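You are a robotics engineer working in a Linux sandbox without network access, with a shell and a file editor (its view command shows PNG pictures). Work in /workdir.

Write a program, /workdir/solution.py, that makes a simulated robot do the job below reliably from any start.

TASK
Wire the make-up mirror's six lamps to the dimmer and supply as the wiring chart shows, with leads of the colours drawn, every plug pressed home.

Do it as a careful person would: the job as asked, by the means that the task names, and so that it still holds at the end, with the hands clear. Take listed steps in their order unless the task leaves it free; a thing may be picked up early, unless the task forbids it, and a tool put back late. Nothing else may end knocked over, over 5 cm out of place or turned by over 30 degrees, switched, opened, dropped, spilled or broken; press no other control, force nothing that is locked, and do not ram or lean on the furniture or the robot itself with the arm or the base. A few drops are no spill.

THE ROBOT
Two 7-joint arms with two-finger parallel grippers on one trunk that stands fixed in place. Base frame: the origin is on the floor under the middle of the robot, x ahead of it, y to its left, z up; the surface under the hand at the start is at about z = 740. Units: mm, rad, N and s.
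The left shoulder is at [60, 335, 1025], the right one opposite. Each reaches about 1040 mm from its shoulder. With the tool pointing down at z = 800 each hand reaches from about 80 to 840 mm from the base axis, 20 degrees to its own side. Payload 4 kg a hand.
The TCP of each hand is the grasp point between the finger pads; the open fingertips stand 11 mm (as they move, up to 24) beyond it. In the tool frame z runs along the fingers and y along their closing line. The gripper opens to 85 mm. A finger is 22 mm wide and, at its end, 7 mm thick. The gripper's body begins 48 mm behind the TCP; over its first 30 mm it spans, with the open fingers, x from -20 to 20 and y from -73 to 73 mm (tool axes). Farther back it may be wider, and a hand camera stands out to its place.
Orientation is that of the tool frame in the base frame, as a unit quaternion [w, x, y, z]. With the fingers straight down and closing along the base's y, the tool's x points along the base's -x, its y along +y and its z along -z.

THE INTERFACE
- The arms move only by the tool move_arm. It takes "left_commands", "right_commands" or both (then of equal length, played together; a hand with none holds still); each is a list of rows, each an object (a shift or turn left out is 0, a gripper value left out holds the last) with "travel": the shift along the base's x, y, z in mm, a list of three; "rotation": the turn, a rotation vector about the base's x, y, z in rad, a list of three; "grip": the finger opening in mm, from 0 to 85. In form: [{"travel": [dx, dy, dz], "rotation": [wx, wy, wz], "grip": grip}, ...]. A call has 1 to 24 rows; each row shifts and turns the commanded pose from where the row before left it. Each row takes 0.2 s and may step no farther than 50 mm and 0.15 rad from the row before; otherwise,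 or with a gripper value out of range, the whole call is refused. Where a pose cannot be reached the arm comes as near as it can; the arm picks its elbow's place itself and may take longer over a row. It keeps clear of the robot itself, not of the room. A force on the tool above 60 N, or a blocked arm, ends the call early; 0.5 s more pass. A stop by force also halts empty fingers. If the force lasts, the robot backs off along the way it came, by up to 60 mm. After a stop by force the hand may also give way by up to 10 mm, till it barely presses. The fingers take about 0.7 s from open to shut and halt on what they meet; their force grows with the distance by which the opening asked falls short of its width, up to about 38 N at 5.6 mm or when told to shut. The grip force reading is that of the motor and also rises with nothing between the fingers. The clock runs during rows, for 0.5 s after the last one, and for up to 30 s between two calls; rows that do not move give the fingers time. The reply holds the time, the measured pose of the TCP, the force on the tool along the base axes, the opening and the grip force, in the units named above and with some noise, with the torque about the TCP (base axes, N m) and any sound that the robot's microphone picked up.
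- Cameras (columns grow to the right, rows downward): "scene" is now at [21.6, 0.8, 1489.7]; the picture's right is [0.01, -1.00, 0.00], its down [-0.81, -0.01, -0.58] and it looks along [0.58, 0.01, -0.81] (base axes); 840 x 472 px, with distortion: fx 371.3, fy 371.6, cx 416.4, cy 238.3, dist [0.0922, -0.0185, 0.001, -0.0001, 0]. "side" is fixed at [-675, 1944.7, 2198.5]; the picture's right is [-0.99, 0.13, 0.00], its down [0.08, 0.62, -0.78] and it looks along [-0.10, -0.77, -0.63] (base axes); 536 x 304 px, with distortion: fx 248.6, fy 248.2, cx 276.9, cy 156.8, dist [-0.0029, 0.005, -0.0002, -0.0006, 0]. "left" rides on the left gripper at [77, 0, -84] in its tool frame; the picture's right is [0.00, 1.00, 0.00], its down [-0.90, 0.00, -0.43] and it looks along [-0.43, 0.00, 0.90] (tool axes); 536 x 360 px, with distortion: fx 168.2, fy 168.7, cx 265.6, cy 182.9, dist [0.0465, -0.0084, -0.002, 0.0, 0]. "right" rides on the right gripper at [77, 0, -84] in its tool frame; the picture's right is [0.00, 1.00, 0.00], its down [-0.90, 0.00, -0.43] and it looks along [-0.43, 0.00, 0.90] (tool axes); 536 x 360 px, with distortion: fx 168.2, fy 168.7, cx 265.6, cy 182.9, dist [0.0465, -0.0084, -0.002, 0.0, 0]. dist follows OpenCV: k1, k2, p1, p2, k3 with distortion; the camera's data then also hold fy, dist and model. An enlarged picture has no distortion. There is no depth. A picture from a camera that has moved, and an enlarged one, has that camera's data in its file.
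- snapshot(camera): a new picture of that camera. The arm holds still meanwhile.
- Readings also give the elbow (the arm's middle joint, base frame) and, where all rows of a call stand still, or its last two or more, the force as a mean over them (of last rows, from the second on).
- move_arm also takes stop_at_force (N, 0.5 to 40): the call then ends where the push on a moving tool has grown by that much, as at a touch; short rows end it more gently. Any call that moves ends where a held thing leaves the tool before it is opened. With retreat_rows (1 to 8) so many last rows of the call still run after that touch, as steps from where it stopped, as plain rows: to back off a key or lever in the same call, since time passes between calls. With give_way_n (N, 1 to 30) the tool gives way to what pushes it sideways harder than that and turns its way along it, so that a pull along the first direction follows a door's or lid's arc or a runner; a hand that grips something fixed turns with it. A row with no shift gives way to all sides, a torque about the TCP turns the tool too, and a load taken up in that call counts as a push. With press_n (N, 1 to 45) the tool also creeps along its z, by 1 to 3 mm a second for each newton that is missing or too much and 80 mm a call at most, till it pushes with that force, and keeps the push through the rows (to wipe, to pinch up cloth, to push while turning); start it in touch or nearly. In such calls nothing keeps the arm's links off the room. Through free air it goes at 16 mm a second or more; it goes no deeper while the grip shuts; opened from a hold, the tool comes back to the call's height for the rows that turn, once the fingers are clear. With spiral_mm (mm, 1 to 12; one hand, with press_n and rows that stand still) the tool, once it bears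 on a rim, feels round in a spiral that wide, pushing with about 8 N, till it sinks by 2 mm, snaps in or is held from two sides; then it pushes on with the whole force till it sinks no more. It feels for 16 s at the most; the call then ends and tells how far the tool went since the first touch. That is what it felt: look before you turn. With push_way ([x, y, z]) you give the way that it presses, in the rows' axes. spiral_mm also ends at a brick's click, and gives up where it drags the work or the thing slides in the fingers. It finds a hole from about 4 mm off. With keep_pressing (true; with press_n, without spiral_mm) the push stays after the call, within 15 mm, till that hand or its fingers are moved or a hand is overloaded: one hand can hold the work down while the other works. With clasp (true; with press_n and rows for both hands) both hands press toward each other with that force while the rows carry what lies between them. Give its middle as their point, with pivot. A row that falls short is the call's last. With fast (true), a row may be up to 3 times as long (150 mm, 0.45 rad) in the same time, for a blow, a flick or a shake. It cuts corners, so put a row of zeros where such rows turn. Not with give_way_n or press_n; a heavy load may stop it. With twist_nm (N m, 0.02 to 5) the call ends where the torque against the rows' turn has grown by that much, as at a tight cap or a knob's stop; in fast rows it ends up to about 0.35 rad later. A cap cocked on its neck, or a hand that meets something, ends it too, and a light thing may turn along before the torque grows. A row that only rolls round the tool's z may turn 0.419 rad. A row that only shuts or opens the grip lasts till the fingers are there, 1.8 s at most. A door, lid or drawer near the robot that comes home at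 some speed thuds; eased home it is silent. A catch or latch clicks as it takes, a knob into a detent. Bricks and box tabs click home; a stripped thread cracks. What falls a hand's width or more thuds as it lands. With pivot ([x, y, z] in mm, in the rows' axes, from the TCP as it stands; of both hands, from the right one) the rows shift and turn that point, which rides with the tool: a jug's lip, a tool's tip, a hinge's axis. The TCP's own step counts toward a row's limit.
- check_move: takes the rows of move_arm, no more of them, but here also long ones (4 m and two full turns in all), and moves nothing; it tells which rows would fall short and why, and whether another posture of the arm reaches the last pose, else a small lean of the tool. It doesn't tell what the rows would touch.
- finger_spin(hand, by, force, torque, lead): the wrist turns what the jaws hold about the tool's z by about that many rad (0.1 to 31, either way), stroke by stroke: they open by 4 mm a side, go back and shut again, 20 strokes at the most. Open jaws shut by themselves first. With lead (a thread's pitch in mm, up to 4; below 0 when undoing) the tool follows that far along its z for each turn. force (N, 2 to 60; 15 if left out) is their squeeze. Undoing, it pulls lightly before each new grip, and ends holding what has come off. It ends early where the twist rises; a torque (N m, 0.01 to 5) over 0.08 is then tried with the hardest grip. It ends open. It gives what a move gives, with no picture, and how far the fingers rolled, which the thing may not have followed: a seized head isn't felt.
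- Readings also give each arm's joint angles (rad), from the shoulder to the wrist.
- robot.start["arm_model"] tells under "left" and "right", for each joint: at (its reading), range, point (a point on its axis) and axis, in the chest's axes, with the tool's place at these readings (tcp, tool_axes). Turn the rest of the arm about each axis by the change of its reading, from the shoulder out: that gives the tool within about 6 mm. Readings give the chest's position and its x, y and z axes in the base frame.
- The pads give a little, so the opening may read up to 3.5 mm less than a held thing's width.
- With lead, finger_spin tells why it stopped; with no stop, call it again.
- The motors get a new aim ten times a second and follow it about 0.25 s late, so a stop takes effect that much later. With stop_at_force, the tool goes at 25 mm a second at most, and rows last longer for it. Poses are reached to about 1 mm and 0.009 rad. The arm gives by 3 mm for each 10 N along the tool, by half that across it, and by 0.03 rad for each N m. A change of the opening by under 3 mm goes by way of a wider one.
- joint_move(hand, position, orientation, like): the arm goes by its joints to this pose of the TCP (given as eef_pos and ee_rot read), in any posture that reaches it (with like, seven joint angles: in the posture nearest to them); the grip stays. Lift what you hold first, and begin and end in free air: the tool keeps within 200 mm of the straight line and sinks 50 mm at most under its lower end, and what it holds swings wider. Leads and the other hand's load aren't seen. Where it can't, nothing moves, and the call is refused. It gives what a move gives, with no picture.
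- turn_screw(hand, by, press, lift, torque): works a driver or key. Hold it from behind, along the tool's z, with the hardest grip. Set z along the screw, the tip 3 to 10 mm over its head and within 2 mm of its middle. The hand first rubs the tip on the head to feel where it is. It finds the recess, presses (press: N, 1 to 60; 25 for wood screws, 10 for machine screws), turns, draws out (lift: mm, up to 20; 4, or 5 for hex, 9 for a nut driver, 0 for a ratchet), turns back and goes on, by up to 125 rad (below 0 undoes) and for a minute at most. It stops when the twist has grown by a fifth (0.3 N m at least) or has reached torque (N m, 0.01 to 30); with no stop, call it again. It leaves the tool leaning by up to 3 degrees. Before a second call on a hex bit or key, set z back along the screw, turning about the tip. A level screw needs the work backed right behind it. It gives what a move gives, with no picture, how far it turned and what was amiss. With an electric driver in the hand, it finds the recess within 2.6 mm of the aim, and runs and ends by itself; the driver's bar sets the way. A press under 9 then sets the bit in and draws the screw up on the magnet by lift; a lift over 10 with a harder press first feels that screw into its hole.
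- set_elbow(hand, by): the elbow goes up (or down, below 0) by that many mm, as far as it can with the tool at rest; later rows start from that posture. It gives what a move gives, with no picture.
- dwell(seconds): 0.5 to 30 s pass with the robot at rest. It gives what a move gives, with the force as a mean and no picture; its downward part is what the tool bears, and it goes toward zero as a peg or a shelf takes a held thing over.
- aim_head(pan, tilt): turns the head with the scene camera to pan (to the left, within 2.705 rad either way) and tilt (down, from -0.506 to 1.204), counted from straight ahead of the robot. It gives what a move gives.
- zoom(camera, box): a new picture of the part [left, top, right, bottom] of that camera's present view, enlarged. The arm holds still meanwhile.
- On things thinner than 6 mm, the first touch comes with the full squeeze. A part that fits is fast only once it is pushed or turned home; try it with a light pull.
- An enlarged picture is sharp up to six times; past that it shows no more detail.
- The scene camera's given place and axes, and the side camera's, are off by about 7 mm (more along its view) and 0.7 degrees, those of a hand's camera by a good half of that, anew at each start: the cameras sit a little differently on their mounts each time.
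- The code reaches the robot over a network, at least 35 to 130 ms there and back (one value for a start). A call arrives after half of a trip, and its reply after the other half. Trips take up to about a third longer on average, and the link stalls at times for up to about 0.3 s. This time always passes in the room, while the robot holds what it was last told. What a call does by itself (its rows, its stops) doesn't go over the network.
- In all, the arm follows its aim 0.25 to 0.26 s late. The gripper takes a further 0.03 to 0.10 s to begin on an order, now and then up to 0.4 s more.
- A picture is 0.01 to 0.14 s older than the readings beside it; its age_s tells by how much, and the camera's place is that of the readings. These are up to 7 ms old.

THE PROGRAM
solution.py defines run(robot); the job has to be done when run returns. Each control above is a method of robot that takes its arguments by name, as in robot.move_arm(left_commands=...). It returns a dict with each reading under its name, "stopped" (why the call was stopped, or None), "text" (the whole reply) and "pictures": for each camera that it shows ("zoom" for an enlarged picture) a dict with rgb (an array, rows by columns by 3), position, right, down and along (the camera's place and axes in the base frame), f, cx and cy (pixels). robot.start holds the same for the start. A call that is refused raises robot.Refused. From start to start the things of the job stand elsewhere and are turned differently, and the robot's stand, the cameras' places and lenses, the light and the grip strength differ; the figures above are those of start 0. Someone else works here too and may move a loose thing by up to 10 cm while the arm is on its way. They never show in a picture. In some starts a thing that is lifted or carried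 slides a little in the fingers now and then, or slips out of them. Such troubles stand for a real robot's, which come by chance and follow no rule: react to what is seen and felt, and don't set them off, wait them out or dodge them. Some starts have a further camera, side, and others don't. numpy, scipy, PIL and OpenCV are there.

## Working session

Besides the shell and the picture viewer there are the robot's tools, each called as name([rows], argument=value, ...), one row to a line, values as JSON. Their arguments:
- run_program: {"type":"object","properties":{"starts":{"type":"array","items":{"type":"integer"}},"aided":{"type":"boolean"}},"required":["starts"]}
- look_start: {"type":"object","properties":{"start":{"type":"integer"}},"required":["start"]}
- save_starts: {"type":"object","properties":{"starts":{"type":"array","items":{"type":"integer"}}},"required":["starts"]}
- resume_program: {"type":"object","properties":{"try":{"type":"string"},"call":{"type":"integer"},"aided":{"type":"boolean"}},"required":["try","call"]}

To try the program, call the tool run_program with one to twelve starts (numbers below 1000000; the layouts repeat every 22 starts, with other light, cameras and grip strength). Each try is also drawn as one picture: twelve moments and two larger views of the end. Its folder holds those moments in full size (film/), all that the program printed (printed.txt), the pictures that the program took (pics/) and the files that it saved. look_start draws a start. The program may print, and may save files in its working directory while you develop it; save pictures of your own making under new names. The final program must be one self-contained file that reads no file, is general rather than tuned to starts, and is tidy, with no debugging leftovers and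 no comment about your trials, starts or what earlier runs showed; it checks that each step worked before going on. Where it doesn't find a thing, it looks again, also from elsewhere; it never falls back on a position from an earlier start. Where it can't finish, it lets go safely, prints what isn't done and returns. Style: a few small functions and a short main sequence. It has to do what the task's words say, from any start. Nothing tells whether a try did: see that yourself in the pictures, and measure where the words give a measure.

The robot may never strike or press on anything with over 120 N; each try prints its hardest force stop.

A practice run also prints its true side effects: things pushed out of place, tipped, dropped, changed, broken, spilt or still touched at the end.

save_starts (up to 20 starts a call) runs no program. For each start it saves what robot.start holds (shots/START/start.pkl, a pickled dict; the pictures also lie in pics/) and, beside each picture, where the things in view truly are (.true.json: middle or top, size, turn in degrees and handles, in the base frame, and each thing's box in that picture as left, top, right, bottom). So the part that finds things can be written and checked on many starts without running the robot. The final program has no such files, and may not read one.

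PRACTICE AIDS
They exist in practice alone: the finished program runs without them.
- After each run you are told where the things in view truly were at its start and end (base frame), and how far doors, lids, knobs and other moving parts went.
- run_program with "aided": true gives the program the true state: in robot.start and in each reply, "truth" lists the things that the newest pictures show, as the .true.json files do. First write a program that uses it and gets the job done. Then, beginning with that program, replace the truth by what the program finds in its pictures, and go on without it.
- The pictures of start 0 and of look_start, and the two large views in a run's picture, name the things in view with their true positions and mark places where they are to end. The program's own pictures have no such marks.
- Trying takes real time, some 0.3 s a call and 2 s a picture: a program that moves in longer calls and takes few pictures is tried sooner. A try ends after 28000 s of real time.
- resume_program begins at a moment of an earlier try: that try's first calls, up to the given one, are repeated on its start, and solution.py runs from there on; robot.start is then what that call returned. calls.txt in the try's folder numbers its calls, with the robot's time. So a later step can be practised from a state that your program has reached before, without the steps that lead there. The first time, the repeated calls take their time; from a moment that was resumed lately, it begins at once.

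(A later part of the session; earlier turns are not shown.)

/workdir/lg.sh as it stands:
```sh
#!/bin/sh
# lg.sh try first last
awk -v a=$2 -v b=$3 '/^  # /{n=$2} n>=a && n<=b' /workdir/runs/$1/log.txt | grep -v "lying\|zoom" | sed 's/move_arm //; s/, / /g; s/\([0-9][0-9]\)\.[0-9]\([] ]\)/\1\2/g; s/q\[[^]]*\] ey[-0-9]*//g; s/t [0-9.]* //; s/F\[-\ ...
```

```bash
cd /workdir && ./lg.sh 032_start4 7 40 200
```

```text
 # 7 R [744 -95 825] w10 
 INHAND right [ 1. -0.7 0.5 7. ] t 480.20
 # 8 R [744 -95 818] w10 {'stop_at_force': 3} ["stopped in row 12 (right hand): the force on the tool changed by as much as was asked; the commanded pose now lies on the row's line as far along as the
 dab 0 0.10
 # 9 R [744 -93 823] w10 
 # 10 R [746 -93 823] w10 
 # 11 R [746 -93 817] w10 {'stop_at_force': 3} ["stopped in row 11 (right hand): the force on the tool changed by as much as was asked; the commanded pose now lies on the row's line as far along as th
 dab -3 -1.30
 # 12 R [742 -98 822] w10 
 # 13 R [742 -97 818] w10 {'stop_at_force': 3} ["stopped in row 10 (right hand): the force on the tool changed by as much as was asked; the commanded pose now lies on the row's line as far along as th
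 dab 3 0.10
 # 14 R [747 -91 824] w10 
 # 15 R [747 -91 817] F[-2.4 0.5 0.9] w10 {'stop_at_force': 3} ["stopped in row 9 (right hand): the force on the tool changed by as much as was asked; the commanded pose now lies on the row's line as 
 dab -6 -1.20
 # 16 R [741 -102 824] w10 
 # 17 R [741 -100 823] w10 
 # 18 R [742 -101 819] w10 {'stop_at_force': 3} ["stopped in row 9 (right hand): the force on the tool changed by as much as was asked; the commanded pose now lies on the row's line as far along as th
 dab 6 0.40
 # 19 R [745 -93 824] w10 
 # 20 R [745 -92 817] F[2.2 1.2 2.3] w10 {'stop_at_force': 3} ["stopped in row 11 (right hand): the force on the tool changed by as much as was asked; the commanded pose now lies on the row's line as 
 dab -3 -1.30
 # 21 R [745 -93 809] w10 {'press_n': 18} ['the right tool went since the first touch: [0.2 -0.7 -6.0]' 'heard: snap' 'stopped in row 4 (right hand): it sank and bears again or is held from two sides;
 pressed [ 1.78 3.2 -9.04] True
 # 22 R [745 -93 809] w23 
```

```bash
cd /workdir && cat mk.sh ev.sh lg.sh && wc -l src/* && cat src/a_head.py src/b_vision.py src/c_rig.py
```

```text
#!/bin/sh
# mk.sh [experiment ...]: without an argument builds the clean program
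cd /workdir
if [ -n "$1" ]; then (cat src/[a-z]_*.py dev/wrap.py; for x in "$@"; do cat dev/$x.py; done) > solution.py
else cat src/[a-z]_*.py | grep -v '# DEV$' > solution.py; fi
python3 -m py_compile solution.py && wc -l solution.py
python3 -m pyflakes solution.py 2>/dev/null | grep -v redefinition
#!/bin/sh
# ev.sh RUN: notable events of every try of a run
for d in /workdir/runs/$1_*; do echo "== $(basename $d)"; python3 - $d <<'P'
import sys,re,numpy as np
ih=[];hs=[]
for l in open(sys.argv[1]+'/log.txt'):
    l=l.rstrip()
    if 'INHAND' in l:
        e=np.array(re.search(r'\[(.*)\]',l).group(1).split(),float); ih.append(e)
        if np.linalg.norm(e[:3])<3.3 and abs(e[3])<4: continue
    elif l.startswith('   hanging'):
        hs.append([float(x) for x in l.split()[-4:-2]]+[float(l.split()[-1])])
        if min(hs[-1][:2])>.5 and hs[-1][2]<2: continue
    elif l.startswith('LEAD'): print(' L',re.search("left='(.*?)'",l).group(1),end=';'); continue
    elif l.startswith('  #'):
        m=re.search(r"heard: (?!snap')[^']*|REFUSED.*|short[^']*|force[^']*stop[^']*|left the tool|blocked|the \w* \w* leant[^N]*N|leant[^N]*N",l)
        if not m: continue
        l=l[:26]+m.group(0)
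    elif re.match(r'   (step (pick|bring|take_h|let|plug|press_h|meas)|lying|watch|choose|pressed.*True|side|home 0.[4-9]. (-|0))|MIRROR',l): continue
    print('\n  ',l[:170],end='')
print('\n  inhand sd',np.round(np.std(ih,0),1) if ih else '', 'mean',np.round(np.mean(ih,0),1) if ih else '','looks',len(hs))
P
done
#!/bin/sh
# lg.sh try first last
awk -v a=$2 -v b=$3 '/^  # /{n=$2} n>=a && n<=b' /workdir/runs/$1/log.txt | grep -v "lying\|zoom" | sed 's/move_arm //; s/, / /g; s/\([0-9][0-9]\)\.[0-9]\([] ]\)/\1\2/g; s/q\[[^]]*\] ey[-0-9]*//g; s/t [0-9.]* //; s/F\[-\?[01]\.. -\?[01]\.. -\?[01]\..\]//g; s/  */ /g' | cut -c1-${4:-170}
   79 src/a_head.py
  142 src/b_vision.py
  168 src/c_rig.py
  100 src/d_mirror.py
  107 src/e_plugs.py
   91 src/f_plan.py
  213 src/g_steps.py
   94 src/z_main.py
  994 total
"""Wire the make-up mirror: seven leads, fourteen barrel plugs, upright sockets.

A lead is lifted by one plug. Each hand then takes a plug as it hangs tip down
from the other hand, and presses it into its socket, leaning to its own side.
Lengths are in mm. The mirror's frame has its origin amid the lamps' sockets,
x away from the robot and y to its left.
"""
from collections import namedtuple
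from contextlib import suppress
from itertools import product

import cv2
import numpy as np
from scipy.ndimage import maximum_filter
from scipy.optimize import least_squares
from scipy.spatial.transform import Rotation

UP = np.array([0.0, 0.0, 1.0])
SIDE = {"left": 1, "right": -1}
OTHER = {"left": "right", "right": "left"}

SOCKETS = {
    "1 IN": (-100, 165), "1 OUT": (-100, 85), "2 IN": (-100, 40), "2 OUT": (-100, -40),
    "3 IN": (-100, -85), "3 OUT": (-100, -165), "4 IN": (100, -165), "4 OUT": (100, -85),
    "5 IN": (100, -40), "5 OUT": (100, 40), "6 IN": (100, 85), "6 OUT": (100, 165),
    "dimmer OUT": (-100, 255), "dimmer IN": (0, 255), "supply OUT": (60, 255),
}
BULBS = np.array([(x, y, 21.0) for x in (-100, 100) for y in (-125, 0, 125)])
Lead = namedtuple("Lead", "colour left right")  # with the socket that each hand serves
CHART = [Lead("white", "5 IN", "4 OUT"), Lead("white", "6 IN", "5 OUT"), Lead("blue", "3 OUT", "4 IN"),
         Lead("red", "supply OUT", "dimmer IN"), Lead("white", "dimmer OUT", "1 IN"), Lead("white", "1 OUT", "2 IN"),
         Lead("white", "2 OUT", "3 IN")]  # the far ones first
LENGTH = {"white": 190, "red": 210, "blue": 290}
OVER_LEADS, HANDOVER_HEIGHT = 120, 85  # above the sockets
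PATIENCE = 4  # setbacks after which a lead is laid down
MOST_STEPS = 30  # on one lead at a time
SURVEY_SPOTS = [(-190, -270), (130, -270), (-190, 290), (130, 290)]
BENCH = np.array([620.0, 0.0, 740.0])  # about the middle of what the head sees of it
SOCKET_HEIGHT = 34.3

# A plug, measured from its tip: barrel, body, then the lead's tapering sleeve.
BARREL, BODY, SLEEVE = 9.7, 33.3, 42.3
BARREL_R, BODY_R, SLEEVE_R = 2.75, 5.5, (3.95, 2.7)
MIDDLE = (BARREL + BODY) / 2
DIP = 3.0  # how far its round tip goes into a socket before it has to be pushed

# The robot. Places on a hand are in its tool frame.
CAMERAS = ("scene", "left", "right")
CAMERA_AT, CAMERA_ALONG = np.array([77, 0, -84]), np.array([-0.24, 0, 0.97])
SHOULDER, WRIST, REACH = np.array([60, 335, 1025]), 310, (270, 715)
FINGERTIP, FINGER_HALF = 24.0, 11.0
HAND = np.array([[(-11, -20, -34), (11, 20, 24)], [(-19, -50, -78), (19, 50, -34)],  # boxes: fingers, their links,
                 [(0, 0, -310), (0, 0, -100)], [(60, -13, -101), (94, 13, -67)]])  # the wrist, the camera
PADDING = np.array([0, 0, 42, 10])  # round each box; the camera could hook a lead
FREE_END = 18.0  # how much of a plug stands out below the fingers that press it in
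PARK = {"left": (400, 470, 1020), "right": (420, -335, 1020)}
ELBOW_UP = [0, 0.2, 0, 1.7, 0, 1.25, 0]
SIGHTING_POSES = np.radians([(-90, 90, 25), (-10, 180, 20), (10, 0, 0), (90, 110, 25), (90, 90, -5)])
LIFTING_LEANS = np.radians((-12, -6, 0, 4, 8, 12, 16, 22))
OUTWARD = {"left": 1.25, "right": -1.25}  # the bearings to which the hands lean at the handover
STILL = {"travel": [0, 0, 0]}

Plug = namedtuple("Plug", "tip axis")  # the axis runs from the tip to the lead
Hold = namedtuple("Hold", "plug ready")  # a plug in the tool frame; ready if it can be plugged in like that
Target = namedtuple("Target", "name at facing lean")  # a socket, and how a hand gets at it


class Setback(Exception):
    """A step didn't work out."""


class Miss(Setback):
    """A plug wasn't seen where it should be, or the fingers didn't get it."""


class Impasse(Setback):
    """A setback that trying again at once will hardly mend."""


# ---------------------------------------------------------------- geometry

def unit(v):
    v = np.asarray(v, float)
    return v / np.linalg.norm(v, axis=-1, keepdims=True)


def turn(rotvec):
    return Rotation.from_rotvec(rotvec).as_matrix()


def heading(angle):
    return np.array([np.cos(angle), np.sin(angle), 0.0])


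def bearing(v):
    return np.arctan2(v[1], v[0])


def nearest_angle(angle, to):
    return to + (angle - to + np.pi) % (2 * np.pi) - np.pi


def middle(plug):
    return plug.tip + MIDDLE * plug.axis


def ring_of(plug):
    """The top of a plug's body, which shows well from any side."""
    return plug.tip + BODY * plug.axis


def times_among(plug, others):
    return sum(np.linalg.norm(middle(plug) - middle(other)) < 9 for other in others)


def plug_about(point, axis, from_tip=MIDDLE):
    return Plug(point - from_tip * axis, axis)


# ------------------------------------------------------------------ seeing

class View:
    """An enlarged picture, with its camera corrected for how it sits on its mount."""

    def __init__(self, picture, mount):
        axes = np.array([picture[key] for key in ("right", "down", "along")])
        self.origin = picture["position"] + mount[:3] @ axes
        self.axes = turn(-mount[3:]) @ axes
        self.f, self.centre = picture["f"], np.array([picture["cx"], picture["cy"]])
        self.picture, self.rgb = picture, picture["rgb"]
        self.cache = {}

    def project(self, points):
        local = (points - self.origin) @ self.axes.T
        return self.f * local[..., :2] / local[..., 2:] + self.centre

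    def scale(self, point):
        """Pixels to the mm at a point."""
        return self.f / ((point - self.origin) @ self.axes[2])

    def shows(self, points, margin=0):
        pixel = self.project(points)
        return np.all((pixel > margin) & (pixel < np.array(self.rgb.shape[1::-1]) - margin), axis=-1)

    def tones(self, blur=0.8):
        """Smoothed log colours, in which a shadow only adds a constant."""
        if blur not in self.cache:
            self.cache[blur] = np.log(cv2.GaussianBlur(self.rgb.astype(np.float32), (0, 0), blur) + 20)
        return self.cache[blur]

    def sample(self, points, blur=0.8):
        """The tones at a two-dimensional array of points."""
        pixels = self.project(points).astype(np.float32)
        return cv2.remap(self.tones(blur), pixels, None, cv2.INTER_LINEAR, borderMode=cv2.BORDER_REPLICATE)

    def onto(self, points, anchor, normal=UP):
        """Where the lines of sight through some points meet a plane."""
        sights = points - self.origin
        return self.origin + sights * ((anchor - self.origin) @ normal / (sights @ normal))[..., None]


def grid(centre, half, step, ways=np.eye(3)[:2]):
    """Points in rows and columns round a centre, level unless two other ways are given."""
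    rows, columns = (np.arange(-round(h / step), round(h / step) + 1) * step for h in np.broadcast_to(half, 2))
    return centre + rows[:, None, None] * ways[0] + columns[None, :, None] * ways[1]


def blobs(image, size):
    return cv2.GaussianBlur(image, (0, 0), size) - cv2.GaussianBlur(image, (0, 0), 2.7 * size)


def peak(scores):
    return np.unravel_index(scores.argmax(), scores.shape)


def outline(plug, eye):
    """Points on the edges that a plug shows to the eye, and the outward way at each."""
    sight = unit(middle(plug) - eye)
    across = unit(np.cross(plug.axis, sight))
    toward = np.cross(plug.axis, across)
    end_on, side_on = plug.axis @ sight, -toward @ sight
    sides = [(s, BODY_R) for s in np.linspace(BARREL + 1.5, BODY - 1.5, round(3 + 8 * side_on))]
    sides += [(s, np.interp(s, (BODY, SLEEVE), SLEEVE_R)) for s in (37, 39, 41)]
    sides += [(s, BARREL_R) for s in (3, 4.2, 5.4) if (BARREL - s) * side_on > -BODY_R * end_on]
    # A rim: its distance from the tip, its radius, and angles round it that are negative toward the tip.
    rims = [(BARREL, BODY_R, (-0.55, -0.7, -0.85, -1.15, -1.43)), (BODY, BODY_R, (0.5, 0.65))]
    if plug.axis[2] > 0.5:  # lit from above, the steps of an upright plug are bright rings
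        rims += [(BODY, BODY_R, -np.linspace(0.2, 1.4, 5)), (BODY + 0.5, SLEEVE_R[0], (-0.4, -0.85, -1.3)),
                 (SLEEVE, SLEEVE_R[1], (-0.6, -1.2))]
    flip = np.copysign(1, end_on)
    half = [(s, r, 0, 1, 0) for s, r in sides]
    half += [(s, r * np.cos(a), r * np.sin(a) * flip, abs(end_on) * np.cos(a), np.sin(a)) for s, r, angles in rims for a in angles]
    half += [(BARREL_R * (1 - side_on * np.cos(a)), BARREL_R * np.sin(a), -BARREL_R * end_on * np.cos(a), np.sin(a), -np.cos(a))
             for a in (0.3, 0.9)]
    rows = np.vstack([half, np.array(half) * (1, -1, 1, -1, 1)])
    return plug.tip + rows[:, :3] @ (plug.axis, across, toward), unit(rows[:, 3:] @ (across, np.cross(sight, across)))


def match_plug(view, guesses, radius, step=0.5):
    """The guess that fits the picture best when shifted across the line of sight, so shifted, after its score."""
    centre = np.mean([middle(guess) for guess in guesses], axis=0)
    first = unit(np.cross(centre - view.origin, view.axes[0]))
    ways = np.array([first, unit(np.cross(centre - view.origin, first))])
    border = round(34 / step)
    screen = grid(centre, radius + border * step, step, ways)
    tones = view.sample(screen, blur=max(0.7, round(0.35 * view.scale(centre), 1)))
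    slopes = np.gradient(tones, step, axis=0) + 1j * np.gradient(tones, step, axis=1)
    steepness = np.linalg.norm(slopes, axis=2)
    edges = (slopes ** 2).sum(2) / (steepness + 0.03) ** 2 * view.shows(screen)
    size = len(screen) - 2 * border
    best = (-1.0, None)
    for guess in guesses:
        points, outward = outline(guess, view.origin)
        points = view.onto(points, centre, centre - view.origin)
        corners = np.rint((points - centre) @ ways.T / step).astype(int) + border
        weights = ((outward @ ways.T @ (1, -1j)) ** 2).astype(np.complex64)
        scores = sum((w * edges[i:i + size, j:j + size]).real for w, (i, j) in zip(weights, corners)) / len(points)
        if scores.max() > best[0]:
            i, j = peak(scores)
            best = (scores.max(), Plug(guess.tip + screen[i + border, j + border] - centre, guess.axis))
    return best


# ------------------------------------------------------------------ moving

class Pose(namedtuple("Pose", "at facing lean", defaults=[np.zeros(3)])):
    """A hand's TCP, the bearing of its camera, and the way and angle by which it leans from upright."""

    @property
    def axes(self):
        x = heading(self.facing)
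        return turn(np.cross(UP, self.lean)) @ np.c_[x, np.cross(x, UP), -UP]

    def shifted(self, by):
        return self._replace(at=self.at + by)

    def backed(self, by):
        return self.shifted(-by * self.axes[:, 2])

    def raised(self, hand, height):
        """The pose at another height, drawn toward the shoulder as far as the arm's reach asks."""
        pose = self.shifted((height - self.at[2]) * UP)
        arm = pose.arm(hand)
        excess = np.hypot(*arm[:2]) - np.sqrt(REACH[1] ** 2 - arm[2] ** 2)
        return pose.shifted(-max(excess, 0) * heading(bearing(arm)))

    def to_tool(self, plug):
        return Plug((plug.tip - self.at) @ self.axes, plug.axis @ self.axes)

    def to_base(self, plug):
        return Plug(self.at + self.axes @ plug.tip, self.axes @ plug.axis)

    def arm(self, hand):
        """The line from the shoulder to the wrist."""
        return self.at - WRIST * self.axes[:, 2] - SHOULDER * (1, SIDE[hand], 1)


def pose_of(at, axes):
    back = -axes[:, 2]
    lean = heading(bearing(back)) * np.arccos(min(back[2], 1))
    return Pose(at, bearing(turn(np.cross(lean, UP)) @ axes[:, 0]), lean)


class Rig:
    """The robot with its newest readings, what its hands hold and which sockets it has filled."""

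    def __init__(self, robot):
        self.robot, self.state = robot, dict(robot.start)
        self.mounts = {camera: np.zeros(6) for camera in CAMERAS}
        self.held = {}
        self.filled = {}  # for each socket with a plug in it, whether that is known to be home
        self.first_poses = {hand: self.pose(hand) for hand in SIDE}
        self.call("aim_head", pan=0, tilt=0.95)
        self.first_pictures = {**robot.start["pictures"], **robot.snapshot(camera="scene")["pictures"]}

    def call(self, control, **arguments):
        try:
            reply = getattr(self.robot, control)(**arguments)
        except self.robot.Refused as refusal:
            raise Setback(f"{control} was refused: {refusal}") from refusal
        self.state.update(reply)
        self.held = {hand: Hold(hold.plug, hold.ready and abs(self.opening(hand) - 2 * BODY_R) < 2.5)
                     for hand, hold in self.held.items() if self.opening(hand) > 1.5}
        return reply

    def opening(self, hand):
        return self.state[hand + "_grip_width"]

    def empty_hands(self):
        return [hand for hand in SIDE if hand not in self.held]

    def pose(self, hand):
        """The hand's pose, its bearing counted on from the arm's as the last joint has turned."""
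        axes = Rotation.from_quat(np.roll(self.state[hand + "_ee_rot"], -1)).as_matrix()
        pose = pose_of(np.array(self.state[hand + "_eef_pos"]), axes)
        turned = bearing(pose.arm(hand)) - SIDE[hand] * self.state[hand + "_joint angles"][6]
        return pose._replace(facing=nearest_angle(pose.facing, turned))

    def play(self, rows, **options):
        """Play each hand's rows, in as many calls as that takes."""
        reply = {"stopped": None}
        for first in range(0, max(map(len, rows.values()), default=0), 24):
            reply = self.call("move_arm", **{f"{hand}_commands": rows[hand][first:first + 24] for hand in rows}, **options)
            if reply["stopped"]:
                break
        return reply

    def rows_to(self, hand, goal, count):
        start = self.pose(hand)
        poses = [Pose(*(a + (b - a) * t for a, b in zip(start, goal))) for t in np.linspace(0, 1, count + 1)]
        return [{"travel": (b.at - a.at).tolist(), "rotation": Rotation.from_matrix(b.axes @ a.axes.T).as_rotvec().tolist()}
                for a, b in zip(poses, poses[1:])]

    def move(self, goals, step=40, rest=0, **options):
        """Move one hand or both in a straight line, turning the way round that the wrist allows."""
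        goals = {hand: goal._replace(facing=nearest_angle(goal.facing, bearing(goal.arm(hand))))
                 for hand, goal in goals.items()}
        count = 1
        for hand, goal in goals.items():
            shift, roll, tilt = (np.linalg.norm(b - a) for a, b in zip(self.pose(hand), goal))
            count = max(count, int(shift / step) + 1, int(np.hypot(roll, tilt) / 0.14) + 1)
        reply = self.play({hand: self.rows_to(hand, goal, count) + [STILL] * rest for hand, goal in goals.items()}, **options)
        if reply["stopped"] and not options:
            raise Setback(reply["stopped"])
        return reply

    def settle(self, hand, goal):
        """Move to a pose and take up what error is left."""
        for _ in range(3):
            self.move({hand: goal}, step=15, rest=2)
            if np.linalg.norm(self.pose(hand).at - goal.at) < 1.3:
                break

    def grip(self, hand, opening):
        self.play({hand: [{"grip": opening}]})

    def clasp(self, hand, plug, ready):
        """Shut the fingers on a plug, which they centre between them."""
        plug, opening = self.pose(hand).to_tool(plug), self.opening(hand)
        self.grip(hand, 0)
        if abs(self.opening(hand) - 2 * BODY_R) > 1.5:
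            self.grip(hand, opening)
            raise Miss("the fingers didn't shut on the plug")
        self.held[hand] = Hold(plug_about(middle(plug) * (1, 0, 1), unit(plug.axis * (1, 0, 1))), ready)

    def plug_in_hand(self, hand):
        if hand not in self.held:
            raise Setback(f"the plug slipped out of the {hand} hand")
        return self.held[hand].plug

    def release(self, hand, opening):
        self.held.pop(hand, None)
        self.grip(hand, opening)

    def park(self):
        """Bring the empty hands to the sides, out of the head's view, with the elbows up."""
        goals = {hand: Pose(np.array(PARK[hand]), 0.0) for hand in self.empty_hands()}
        self.move(goals)
        for hand, goal in goals.items():
            if abs(self.state[hand + "_joint angles"][2]) > 0.3:
                try:
                    self.call("joint_move", hand=hand, position=goal.at.tolist(), orientation=[0, 1, 0, 0], like=ELBOW_UP)
                except Setback:
                    self.call("set_elbow", hand=hand, by=200)

    def look(self, camera, point, half):
        """An enlarged view that reaches at least so far from a point on every side."""
        lens, seen = self.first_pictures[camera], point
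        if camera in SIDE:
            now, first = self.pose(camera), self.first_poses[camera]
            seen = first.at + first.axes @ ((point - now.at) @ now.axes)
        local = np.array([lens[key] for key in ("right", "down", "along")]) @ (seen - lens["position"])
        slope = local[:2] / local[2]
        size = np.array(lens["rgb"].shape[1::-1])
        extent = size * np.clip(half * lens["f"] / local[2] / size[1], 0.04, 0.5)
        pixel = lens["f"] * slope * (1 + lens.get("dist", [0])[0] * (slope @ slope)) + (lens["cx"], lens["cy"])
        pixel = np.clip(pixel, extent, size - extent)
        reply = self.robot.zoom(camera=camera, box=np.rint(np.r_[pixel - extent, pixel + extent]).astype(int).tolist())
        return View(reply["pictures"]["zoom"], self.mounts[camera])

    def overlook(self, spot, half, by_hand):
        """A view of a spot on the bench: from the head, or from the nearer hand held over it."""
        if not by_hand:
            return self.look("scene", spot, half)
        hand = max(self.empty_hands(), key=lambda hand: SIDE[hand] * spot[1])
        self.move({hand: Pose(spot - (30, 0, 0), 0.0).raised(hand, spot[2] + 260)}, rest=4)
        view = self.look(hand, spot, half)
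        self.park()
        return view
```

```bash
cd /workdir && cat src/d_mirror.py src/e_plugs.py
```

```text
# ------------------------------------------------------ finding the mirror

class Mirror(namedtuple("Mirror", "centre yaw")):
    def to_base(self, points):
        return self.centre + np.asarray(points) @ turn(self.yaw * UP).T

    def clear_of(self, points):
        """Which points lie beside the mirror, the dimmer and the supply."""
        x, y, _ = np.moveaxis((points - self.centre) @ turn(self.yaw * UP), -1, 0)
        return (abs(x) > 145) | (abs(y) > 205) & (abs(y - 255) > 30)

    def sockets(self, names=SOCKETS):
        return self.to_base([(*SOCKETS[name], 0) for name in names])


def find_bulbs(view, step=3.0):
    """The mirror's rough place, from the six bright balls of its lamps; None if they don't show."""
    plan = grid(BENCH + (SOCKET_HEIGHT + BULBS[0, 2]) * UP, (420, 600), step)
    spots = np.minimum(blobs(view.sample(plan).min(2), 9 / step), 0.45) * view.shows(plan)
    best = (0.25, None)
    for yaw in np.radians(np.arange(-40, 41)):
        offsets = np.rint(BULBS @ turn(yaw * UP).T / step).astype(int)
        scores = np.mean([np.roll(spots, -offset[:2], (0, 1)) for offset in offsets], axis=0)
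        if scores.max() > best[0]:
            best = (scores.max(), Mirror(plan[peak(scores)] - BULBS[0, 2] * UP, yaw))
    return best[1]


def hole_scores(view, centre, radius, step=0.2):
    """Points round a centre, and how much each looks like an empty socket: a dark hole in a bright ring."""
    r = np.linalg.norm(grid(0, 6, step), axis=2).astype(np.float32)
    pattern = np.clip((r - 2.8) / 0.5, 0, 1) + 0.5 * np.exp(-((r - 3.6) / 0.4) ** 2)
    grey = view.sample(grid(centre, radius + 6, step), blur=0.4).mean(2)
    scores = cv2.matchTemplate(grey, pattern, cv2.TM_CCOEFF_NORMED, mask=np.float32((r > 1.5) & (r < 5.6)))
    return grid(centre, radius, step), np.where(abs(scores) <= 1, scores, 0)


def sight_sockets(view, mirror, radius):
    """The numbers and the pixels of the sockets that show, all shifted alike from where they are expected."""
    sockets = mirror.sockets()
    numbers = np.flatnonzero(view.shows(sockets, 10) & (unit(view.origin - sockets)[:, 2] > 0.45))
    maps = [hole_scores(view, sockets[number], radius) for number in numbers]
    sightings = []
    if maps:
        shift = peak(sum(maximum_filter(scores, 25) ** 3 for _, scores in maps))
        for number, (points, scores) in zip(numbers, maps):
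            scores = scores * (np.linalg.norm(points - points[shift], axis=2) < 7)
            if scores.max() > 0.75:
                sightings.append((number, view.project(points[peak(scores)])))
    return [np.array(column) for column in zip(*sightings)] if len(sightings) >= 3 else None


def adjust(rig, mirror, sightings):
    """Solve for the mirror's place and the cameras' mounts together; gives the mirror and the typical miss."""
    def misses(values):
        sockets, mounts = Mirror(values[:3], values[3]).sockets(), dict(zip(CAMERAS, values[4:].reshape(3, 6)))
        parts = [mount * np.repeat((0.015, 6), 3) for mount in mounts.values()]
        for camera, picture, numbers, pixels in sightings:
            view = View(picture, mounts[camera])
            parts.append(((view.project(sockets[numbers]) - pixels).T / view.scale(sockets[numbers])).ravel())
        return np.concatenate(parts)

    start = np.r_[mirror.centre, mirror.yaw, np.ravel([rig.mounts[camera] for camera in CAMERAS])]
    fit = least_squares(misses, start, loss="soft_l1", f_scale=0.5, x_scale="jac")
    rig.mounts = dict(zip(CAMERAS, fit.x[4:].reshape(3, 6)))
    return Mirror(fit.x[:3], fit.x[3]), np.median(abs(fit.fun))


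def measure_mirror(rig):
    """Find the mirror with the head, then sight its sockets from several sides with each hand."""
    rig.park()
    mirror = find_bulbs(rig.overlook(BENCH, 330, by_hand=False)) or find_bulbs(rig.overlook(BENCH, 330, by_hand=True))
    if mirror is None:
        raise Setback("the mirror doesn't show")
    sightings = []

    def sight(camera, spot, half, radius):
        view = rig.look(camera, mirror.to_base(spot), half)
        found = sight_sockets(view, mirror, radius)
        if found:
            sightings.append((camera, view.picture, *found))

    for y in (-60, 150):
        sight("scene", (0, y, 0), 125, 36)
    mirror, _ = adjust(rig, mirror, sightings)
    for hand, side in SIDE.items():
        for number, (facing, toward, lean) in enumerate(SIGHTING_POSES):
            pose = Pose(0, side * facing, lean * heading(side * toward))
            spot = np.array([-40, 30 * side, 0])
            eye = mirror.to_base(spot) + 240 * unit(UP - pose.axes @ CAMERA_ALONG)
            pose = pose.shifted(eye - pose.axes @ CAMERA_AT)
            rig.move({hand: pose.raised(hand, pose.at[2])}, rest=4)
            sight(hand, spot, 170, 12 if number else 36)
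            mirror, miss = adjust(rig, mirror, sightings)
        rig.park()
    if miss > 0.8 or any(sum(s[0] == hand for s in sightings) < 3 for hand in SIDE):
        raise Setback("the sockets don't show clearly")
    return mirror


# ------------------------------------------------------- finding the plugs

def colour_of(view, plug):
    """How cleanly a lying plug and the start of its lead stand out from the wood round them, and in what colour."""
    ways = np.array([plug.axis, unit(np.cross(plug.axis, middle(plug) - view.origin))])
    on = [(s, 0) for s in (*range(13, 43, 3), *range(44, 50))]
    off = [*product(range(0, 46, 5), (-9.5, 9.5)), *product(range(-7, -1), [0])]
    tones = view.sample(plug.tip + np.array([on + off]) @ ways)[0]
    on, off = np.split(tones @ np.array([(1, -1, 0), (-1, 0, 1), (0.1, 0.1, 0.1)]).T, [len(on)])
    body, wood = np.median(on[:7], axis=0), np.median(off, axis=0)
    redder, bluer, brighter = contrast = body - wood
    likeness = [np.mean(abs((part - body) @ contrast) < 0.55 * contrast @ contrast) for part in (on, off)]
    colours = {"red": redder > 0.3, "blue": bluer > 0.6 and body[1] > 0.4, "white": bluer > 0.1 and brighter > -0.1}
    return likeness[0] - likeness[1], next((colour for colour in colours if colours[colour] and wood[1] < -0.15), None)


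def lying_plug(view, centre, radius):
    """The plug that lies near a point, and its colour, which is None if there is no plug."""
    _, rough = match_plug(view, [plug_about(centre, heading(a)) for a in np.radians(range(0, 180, 6))], radius, 0.6)
    centre, fits = view.onto(middle(rough), centre), []
    for axis in (rough.axis, -rough.axis):
        guesses = [plug_about(centre, heading(bearing(axis) + by)) for by in np.linspace(-0.12, 0.12, 9)]
        edges, plug = match_plug(view, guesses, 4, 0.4)
        plug = plug_about(view.onto(middle(plug), centre), plug.axis)
        likeness, colour = colour_of(view, plug)
        fits.append((edges + likeness, plug, colour if edges > 0.47 and edges + likeness > 1.22 else None))
        log("   lying", middle(plug), edges, likeness, colour)  # DEV
    return max(fits, key=lambda fit: fit[0])[1:]


def survey(view, mirror, centre, colour):
    """The plugs of a colour that lie on the bench round a point, each with how much else lies close beside it."""
    plan = grid(centre, (220, 340), 1.0)
    tones = view.sample(plan)
    odd = tones - cv2.medianBlur(np.uint8((tones - 2.9) * 90), 61) / 90 - 2.9
    odd = np.linalg.norm(odd - np.minimum(odd.mean(2, keepdims=True), 0), axis=2) * view.shows(plan, 15)
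    spots = blobs(np.minimum(odd, 0.6), 4.5) * mirror.clear_of(plan)
    rows, columns = np.nonzero((spots == maximum_filter(spots, 13)) & (spots > 0.04))
    found = []
    for k in np.argsort(-spots[rows, columns])[:40]:
        plug, its_colour = lying_plug(view, plan[rows[k], columns[k]], 12)
        if its_colour == colour and not times_among(plug, [other for other, _ in found]):
            along, aside = abs((plan - middle(plug)) @ np.array([plug.axis, np.cross(UP, plug.axis)]).T).transpose(2, 0, 1)
            found.append((plug, np.mean(odd[(along < 16) & (aside > 8) & (aside < 26)] > 0.2)))
    return found


def search_bench(rig, mirror, spots, colour, but=()):
    """Survey round some spots with the head, and with a hand's camera if that shows no plug of the colour."""
    for by_hand in (False, True):
        found = [pair for spot in spots for pair in survey(rig.overlook(spot, 190, by_hand), mirror, spot, colour)]
        found = [(plug, clutter) for plug, clutter in found if not times_among(plug, but)]
        if found:
            return found
    raise Impasse(f"no {colour} plug shows")


def triangulate(views, plug):
    """Refine a plug's place from two views; gives the plug and how well it fits each.

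    Each view tells a line of sight to the ring, and a plane through that line in which the axis lies.
    """
    ring, axis = ring_of(plug), plug.axis
    for most, radius, step in ((0.7, 8, 0.5), (0.2, 3, 0.3), (0.06, 1.5, 0.2)):
        scores, normals, rows, wanted = [], [], [], []
        for view in views:
            across = unit(np.cross(axis, ring - view.origin))
            guesses = [plug_about(ring, unit(axis + by * across), BODY) for by in np.linspace(-most, most, 21)]
            score, seen = match_plug(view, guesses, radius, step)
            sight = unit(ring_of(seen) - view.origin)
            scores.append(score)
            normals.append(np.cross(seen.axis, sight))
            rows.append(np.eye(3) - np.outer(sight, sight))
            wanted.append(rows[-1] @ view.origin)
        ring, axis = np.linalg.solve(sum(rows), sum(wanted)), unit(np.cross(*normals))
        axis *= np.sign(axis[2])
    return plug_about(ring, axis, BODY), scores


def hanging_plug(views, expected, radius):
    """The plug that hangs about as expected: sought in one of two views, then along that line of sight in the other."""
    def match_near(view, ring, radius):
        axes = unit(grid(expected.axis, 0.36, 0.12)).reshape(-1, 3)
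        return match_plug(view, [plug_about(ring, axis, BODY) for axis in axes], radius)

    fits = []
    for first, second in (views, views[::-1]):
        ring = ring_of(match_near(first, ring_of(expected), radius)[1])
        spots = ring + np.outer(np.arange(-radius, radius, 10), unit(ring - first.origin))
        _, rough = max((match_near(second, spot, 6) for spot in spots), key=lambda match: match[0])
        fits.append(triangulate(views, rough))
    plug, scores = max(fits, key=lambda fit: sum(fit[1]))
    log("   hanging", middle(plug) - middle(expected), plug.axis, *scores, "gap", 0); keep("hang", views, plug, middle(expected))  # DEV
    if min(scores) < 0.3 or sum(scores) < 0.85 or plug.axis @ expected.axis < 0.88:
        raise Miss("no plug shows hanging tip down")
    return plug


def looks_home(view, socket):
    """Whether a plug stands in a socket with its barrel all the way in."""
    seated = Plug(socket - BARREL * UP, UP)
    score, plug = match_plug(view, [seated], 4, 0.25)
    proud = view.onto(middle(plug), socket, (socket - view.origin) * (1, 1, 0))[2] - middle(seated)[2]
    log("   home", score, proud)  # DEV
    return score > 0.33 and proud < 1.8
```

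```bash
cd /workdir && cat src/f_plan.py src/z_main.py
```

```text
# ---------------------------------------------------------------- planning

def obstacles(mirror, wired):
    """Balls that stand for the bulbs, the chart and the leads plugged in: rows of x, y, z, radius and hardness."""
    chart = grid(np.array([225, 0, 105]), (290, 150), 15, np.array([[0, 1, 0], [0.33, 0, 0.94]])).reshape(-1, 3)
    parts = [(mirror.to_base(BULBS), 18, 1), (mirror.to_base(chart), 10, 1)]
    for lead in wired:
        one, two = ends = mirror.sockets((lead.left, lead.right)) + (SLEEVE - BARREL) * UP
        height = np.sqrt(LENGTH[lead.colour] ** 2 - 1.3 * np.sum((one - two) ** 2)) / 2
        arch = [one + (two - one) * (1 - np.cos(a)) / 2 + height * np.sin(a) * UP for a in np.linspace(0, np.pi, 25)]
        parts += [(ends, 10, 1), (arch, 20, 0.3)]
    return np.array([(*point, radius, hardness) for points, radius, hardness in parts for point in points])


def hand_balls(pose):
    return [(*(pose.at + pose.axes @ point), 45, 1) for point in (*HAND.mean(1), HAND[2, 1])]


def awkwardness(hand, pose, balls):
    """How near a pose comes to an obstacle, to the ends of the arm's reach or to the end of the wrist's turn."""
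    local = (balls[:, None, :3] - pose.at) @ pose.axes
    gaps = np.linalg.norm(local - np.clip(local, HAND[:, 0], HAND[:, 1]), axis=2) - PADDING - balls[:, 3:4]
    crowding = (np.maximum(6 - gaps, 0) * balls[:, 4:]).max(0).sum()
    reach = np.linalg.norm(pose.arm(hand))
    roll = abs(nearest_angle(pose.facing - bearing(pose.arm(hand)), 0))
    return crowding + abs(reach - np.clip(reach, *REACH)) + 60 * max(roll - 2.6, 0)


def lifting_pose(hand, plug, flip, lean):
    """The fingertips on the bench on both sides of a lying plug, the hand leaning toward its shoulder."""
    pose = Pose(middle(plug), bearing(flip * plug.axis))
    pose = pose._replace(lean=-lean * heading(bearing(pose.arm(hand))))
    lowest = abs(pose.axes[2]) @ (FINGER_HALF, 17, 0)
    return pose.backed(FINGERTIP + max(lowest - 2, 1) - BODY_R)


def choose_grasp(rig, plugs, balls):
    """The easiest way to take one of some lying plugs, each given with a cost: the hand, the plug, flip and lean."""
    options = []
    for (plug, cost), hand, flip, lean in product(plugs, rig.empty_hands(), (1, -1), LIFTING_LEANS):
        pose = lifting_pose(hand, plug, flip, lean)
        cost += awkwardness(hand, pose, balls) + 40 * abs(lean) + np.linalg.norm(pose.arm(hand)) / 100 - flip
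        options.append((cost, hand, plug, flip, lean))
    log("   choose", *min(options, key=lambda option: option[0]))  # DEV
    return min(options, key=lambda option: option[0])[1:]


def handover(mirror):
    """Where a plug hangs to be taken: over the bare bench, straight before the robot."""
    return np.array([mirror.centre[0] - 250, 0, mirror.centre[2] + HANDOVER_HEIGHT])


def trailing_end(mirror, holder):
    """Where the free plug comes to lie when a hand trails its lead over the bench."""
    return handover(mirror) + (20, mirror.centre[1] / 3 - 70 * SIDE[holder], BODY_R - SOCKET_HEIGHT - HANDOVER_HEIGHT)


def holding_pose(plug, facing, lean):
    """The pose in which a hand holds a plug tip down, leaning to its camera's side, or from it if below 0."""
    out = unit(np.cross(np.cross(plug.axis, heading(facing)), plug.axis))
    x, z = np.cos(lean) * out - np.sin(lean) * plug.axis, -np.sin(lean) * out - np.cos(lean) * plug.axis
    at = plug.tip + FREE_END * plug.axis - np.sign(lean) * FINGER_HALF * x - FINGERTIP * z
    return pose_of(at, np.c_[x, np.cross(z, x), z])


def upright_at(rig, hand, tip, facing):
    """The pose that stands the held plug upright with its tip at a point."""
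    plug = rig.plug_in_hand(hand)
    pose = Pose(np.zeros(3), facing, np.arcsin(-plug.axis[0]) * heading(facing))
    return pose.shifted(tip - pose.to_base(plug).tip)


def offering_pose(rig, hand, mirror, colour, angle=np.pi / 2):
    """The pose in which the free end of a hand's lead hangs at the handover, the hand turned toward the other one."""
    plug = rig.plug_in_hand(hand)
    facing = -SIDE[hand] * np.sign(plug.axis[0]) * angle
    aside = np.sign(plug.axis[0]) * (60 + 12 * plug.axis[2])
    drop = LENGTH[colour] - 7 + 40 * plug.axis[2] + middle(plug)[2]
    return Pose(handover(mirror) - aside * heading(facing) + drop * UP, facing)


def plan_socket(hand, mirror, name, balls):
    """Find the bearing and the lean with which a hand gets at a socket best."""
    def cost(target):
        pose = holding_pose(Plug(target.at - BARREL * UP, UP), target.facing, target.lean)
        return awkwardness(hand, pose, balls) + 4 * abs(target.facing - SIDE[hand] * np.pi / 2) + 4 * target.lean

    ways = product(SIDE[hand] * np.radians(range(60, 121, 5)), np.radians((39, 44, 49)))
    return min((Target(name, mirror.sockets([name])[0], *way) for way in ways), key=cost)


# ----------------------------------------------------------------- the job

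def is_wired(rig, lead):
    return all(rig.filled.get(name) for name in (lead.left, lead.right))


def ends_in(rig, lead):
    """The hands whose sockets hold a plug of this lead."""
    return [hand for hand in SIDE if getattr(lead, hand) in rig.filled]


def next_step(rig, mirror, lead, tried):
    """Do what comes next for a lead, going by what the hands hold and what is plugged in."""
    balls = obstacles(mirror, [other for other in CHART if other != lead and ends_in(rig, other)])
    targets = {hand: plan_socket(hand, mirror, getattr(lead, hand), balls) for hand in SIDE}
    inside = sorted(ends_in(rig, lead), key=lambda hand: rig.filled[targets[hand].name])
    empty, unready = rig.empty_hands(), [hand for hand in rig.held if not rig.held[hand].ready]
    if len(inside) == 2:
        press_again(rig, inside[0], mirror, targets[inside[0]])
    elif inside:
        pull_out(rig, inside[0], mirror, lead.colour, targets[inside[0]])
    elif not rig.held:
        fetch_lead(rig, mirror, lead.colour, balls, tried)
    elif empty:
        take_free_end(rig, empty[0], mirror, lead.colour, targets[empty[0]].lean, balls)
    elif unready:
        let_hang(rig, unready[-1], mirror, lead.colour)
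    else:
        plug_in(rig, mirror, targets)


def recover(rig, mirror, lead, let_go):
    """After a setback, get the hands and a free lead away from the mirror; lay the lead down if told to let go."""
    if rig.held and not ends_in(rig, lead):
        draw_clear(rig, mirror)
        if any(rig.pose(hand).at[0] > handover(mirror)[0] + 60 for hand in rig.held):
            bring_forward(rig, mirror, lead.colour)
        if not let_go:
            return
        lay_down(rig, mirror, lead.colour)
    for hand in list(rig.held):
        rig.release(hand, 30)
    draw_clear(rig, mirror)


def wire(rig, mirror, lead):
    """Work on a lead till both its plugs are home. After several setbacks it is laid down, to be begun afresh."""
    setbacks, tried = 0, []
    log("LEAD", lead) if not is_wired(rig, lead) else 0  # DEV
    for _ in range(MOST_STEPS):
        if is_wired(rig, lead) or setbacks >= 2 * PATIENCE:
            break
        try:
            next_step(rig, mirror, lead, tried)
        except Setback as setback:
            print(f"{lead.left} to {lead.right}: {setback}")
            log("SETBACK", setback)  # DEV
            setbacks += PATIENCE if isinstance(setback, Impasse) else 1
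            for _ in range(3):
                with suppress(Setback):
                    recover(rig, mirror, lead, let_go=setbacks % PATIENCE == 0)
                    break


def inspect(rig, mirror):
    """Look at every plug, and note those that don't seem to be home."""
    rig.park()
    for name, socket in zip(SOCKETS, mirror.sockets()):
        if rig.filled.get(name):
            rig.filled[name] = looks_home(rig.look("scene", socket, 70), socket)


def find_mirror(rig):
    try:
        return measure_mirror(rig)
    except Setback:
        return measure_mirror(rig)


def run(robot):
    rig = Rig(robot)
    try:
        mirror = find_mirror(rig)
        for _ in range(3):
            inspect(rig, mirror)
            for lead in CHART:
                wire(rig, mirror, lead)
        rig.park()
    except Setback as setback:
        print(f"Can't go on: {setback}")
    undone = [f"{lead.colour} lead from {lead.left} to {lead.right}" for lead in CHART if not is_wired(rig, lead)]
    print("Not done: " + ", ".join(undone) if undone else "All seven leads are plugged in.")
```

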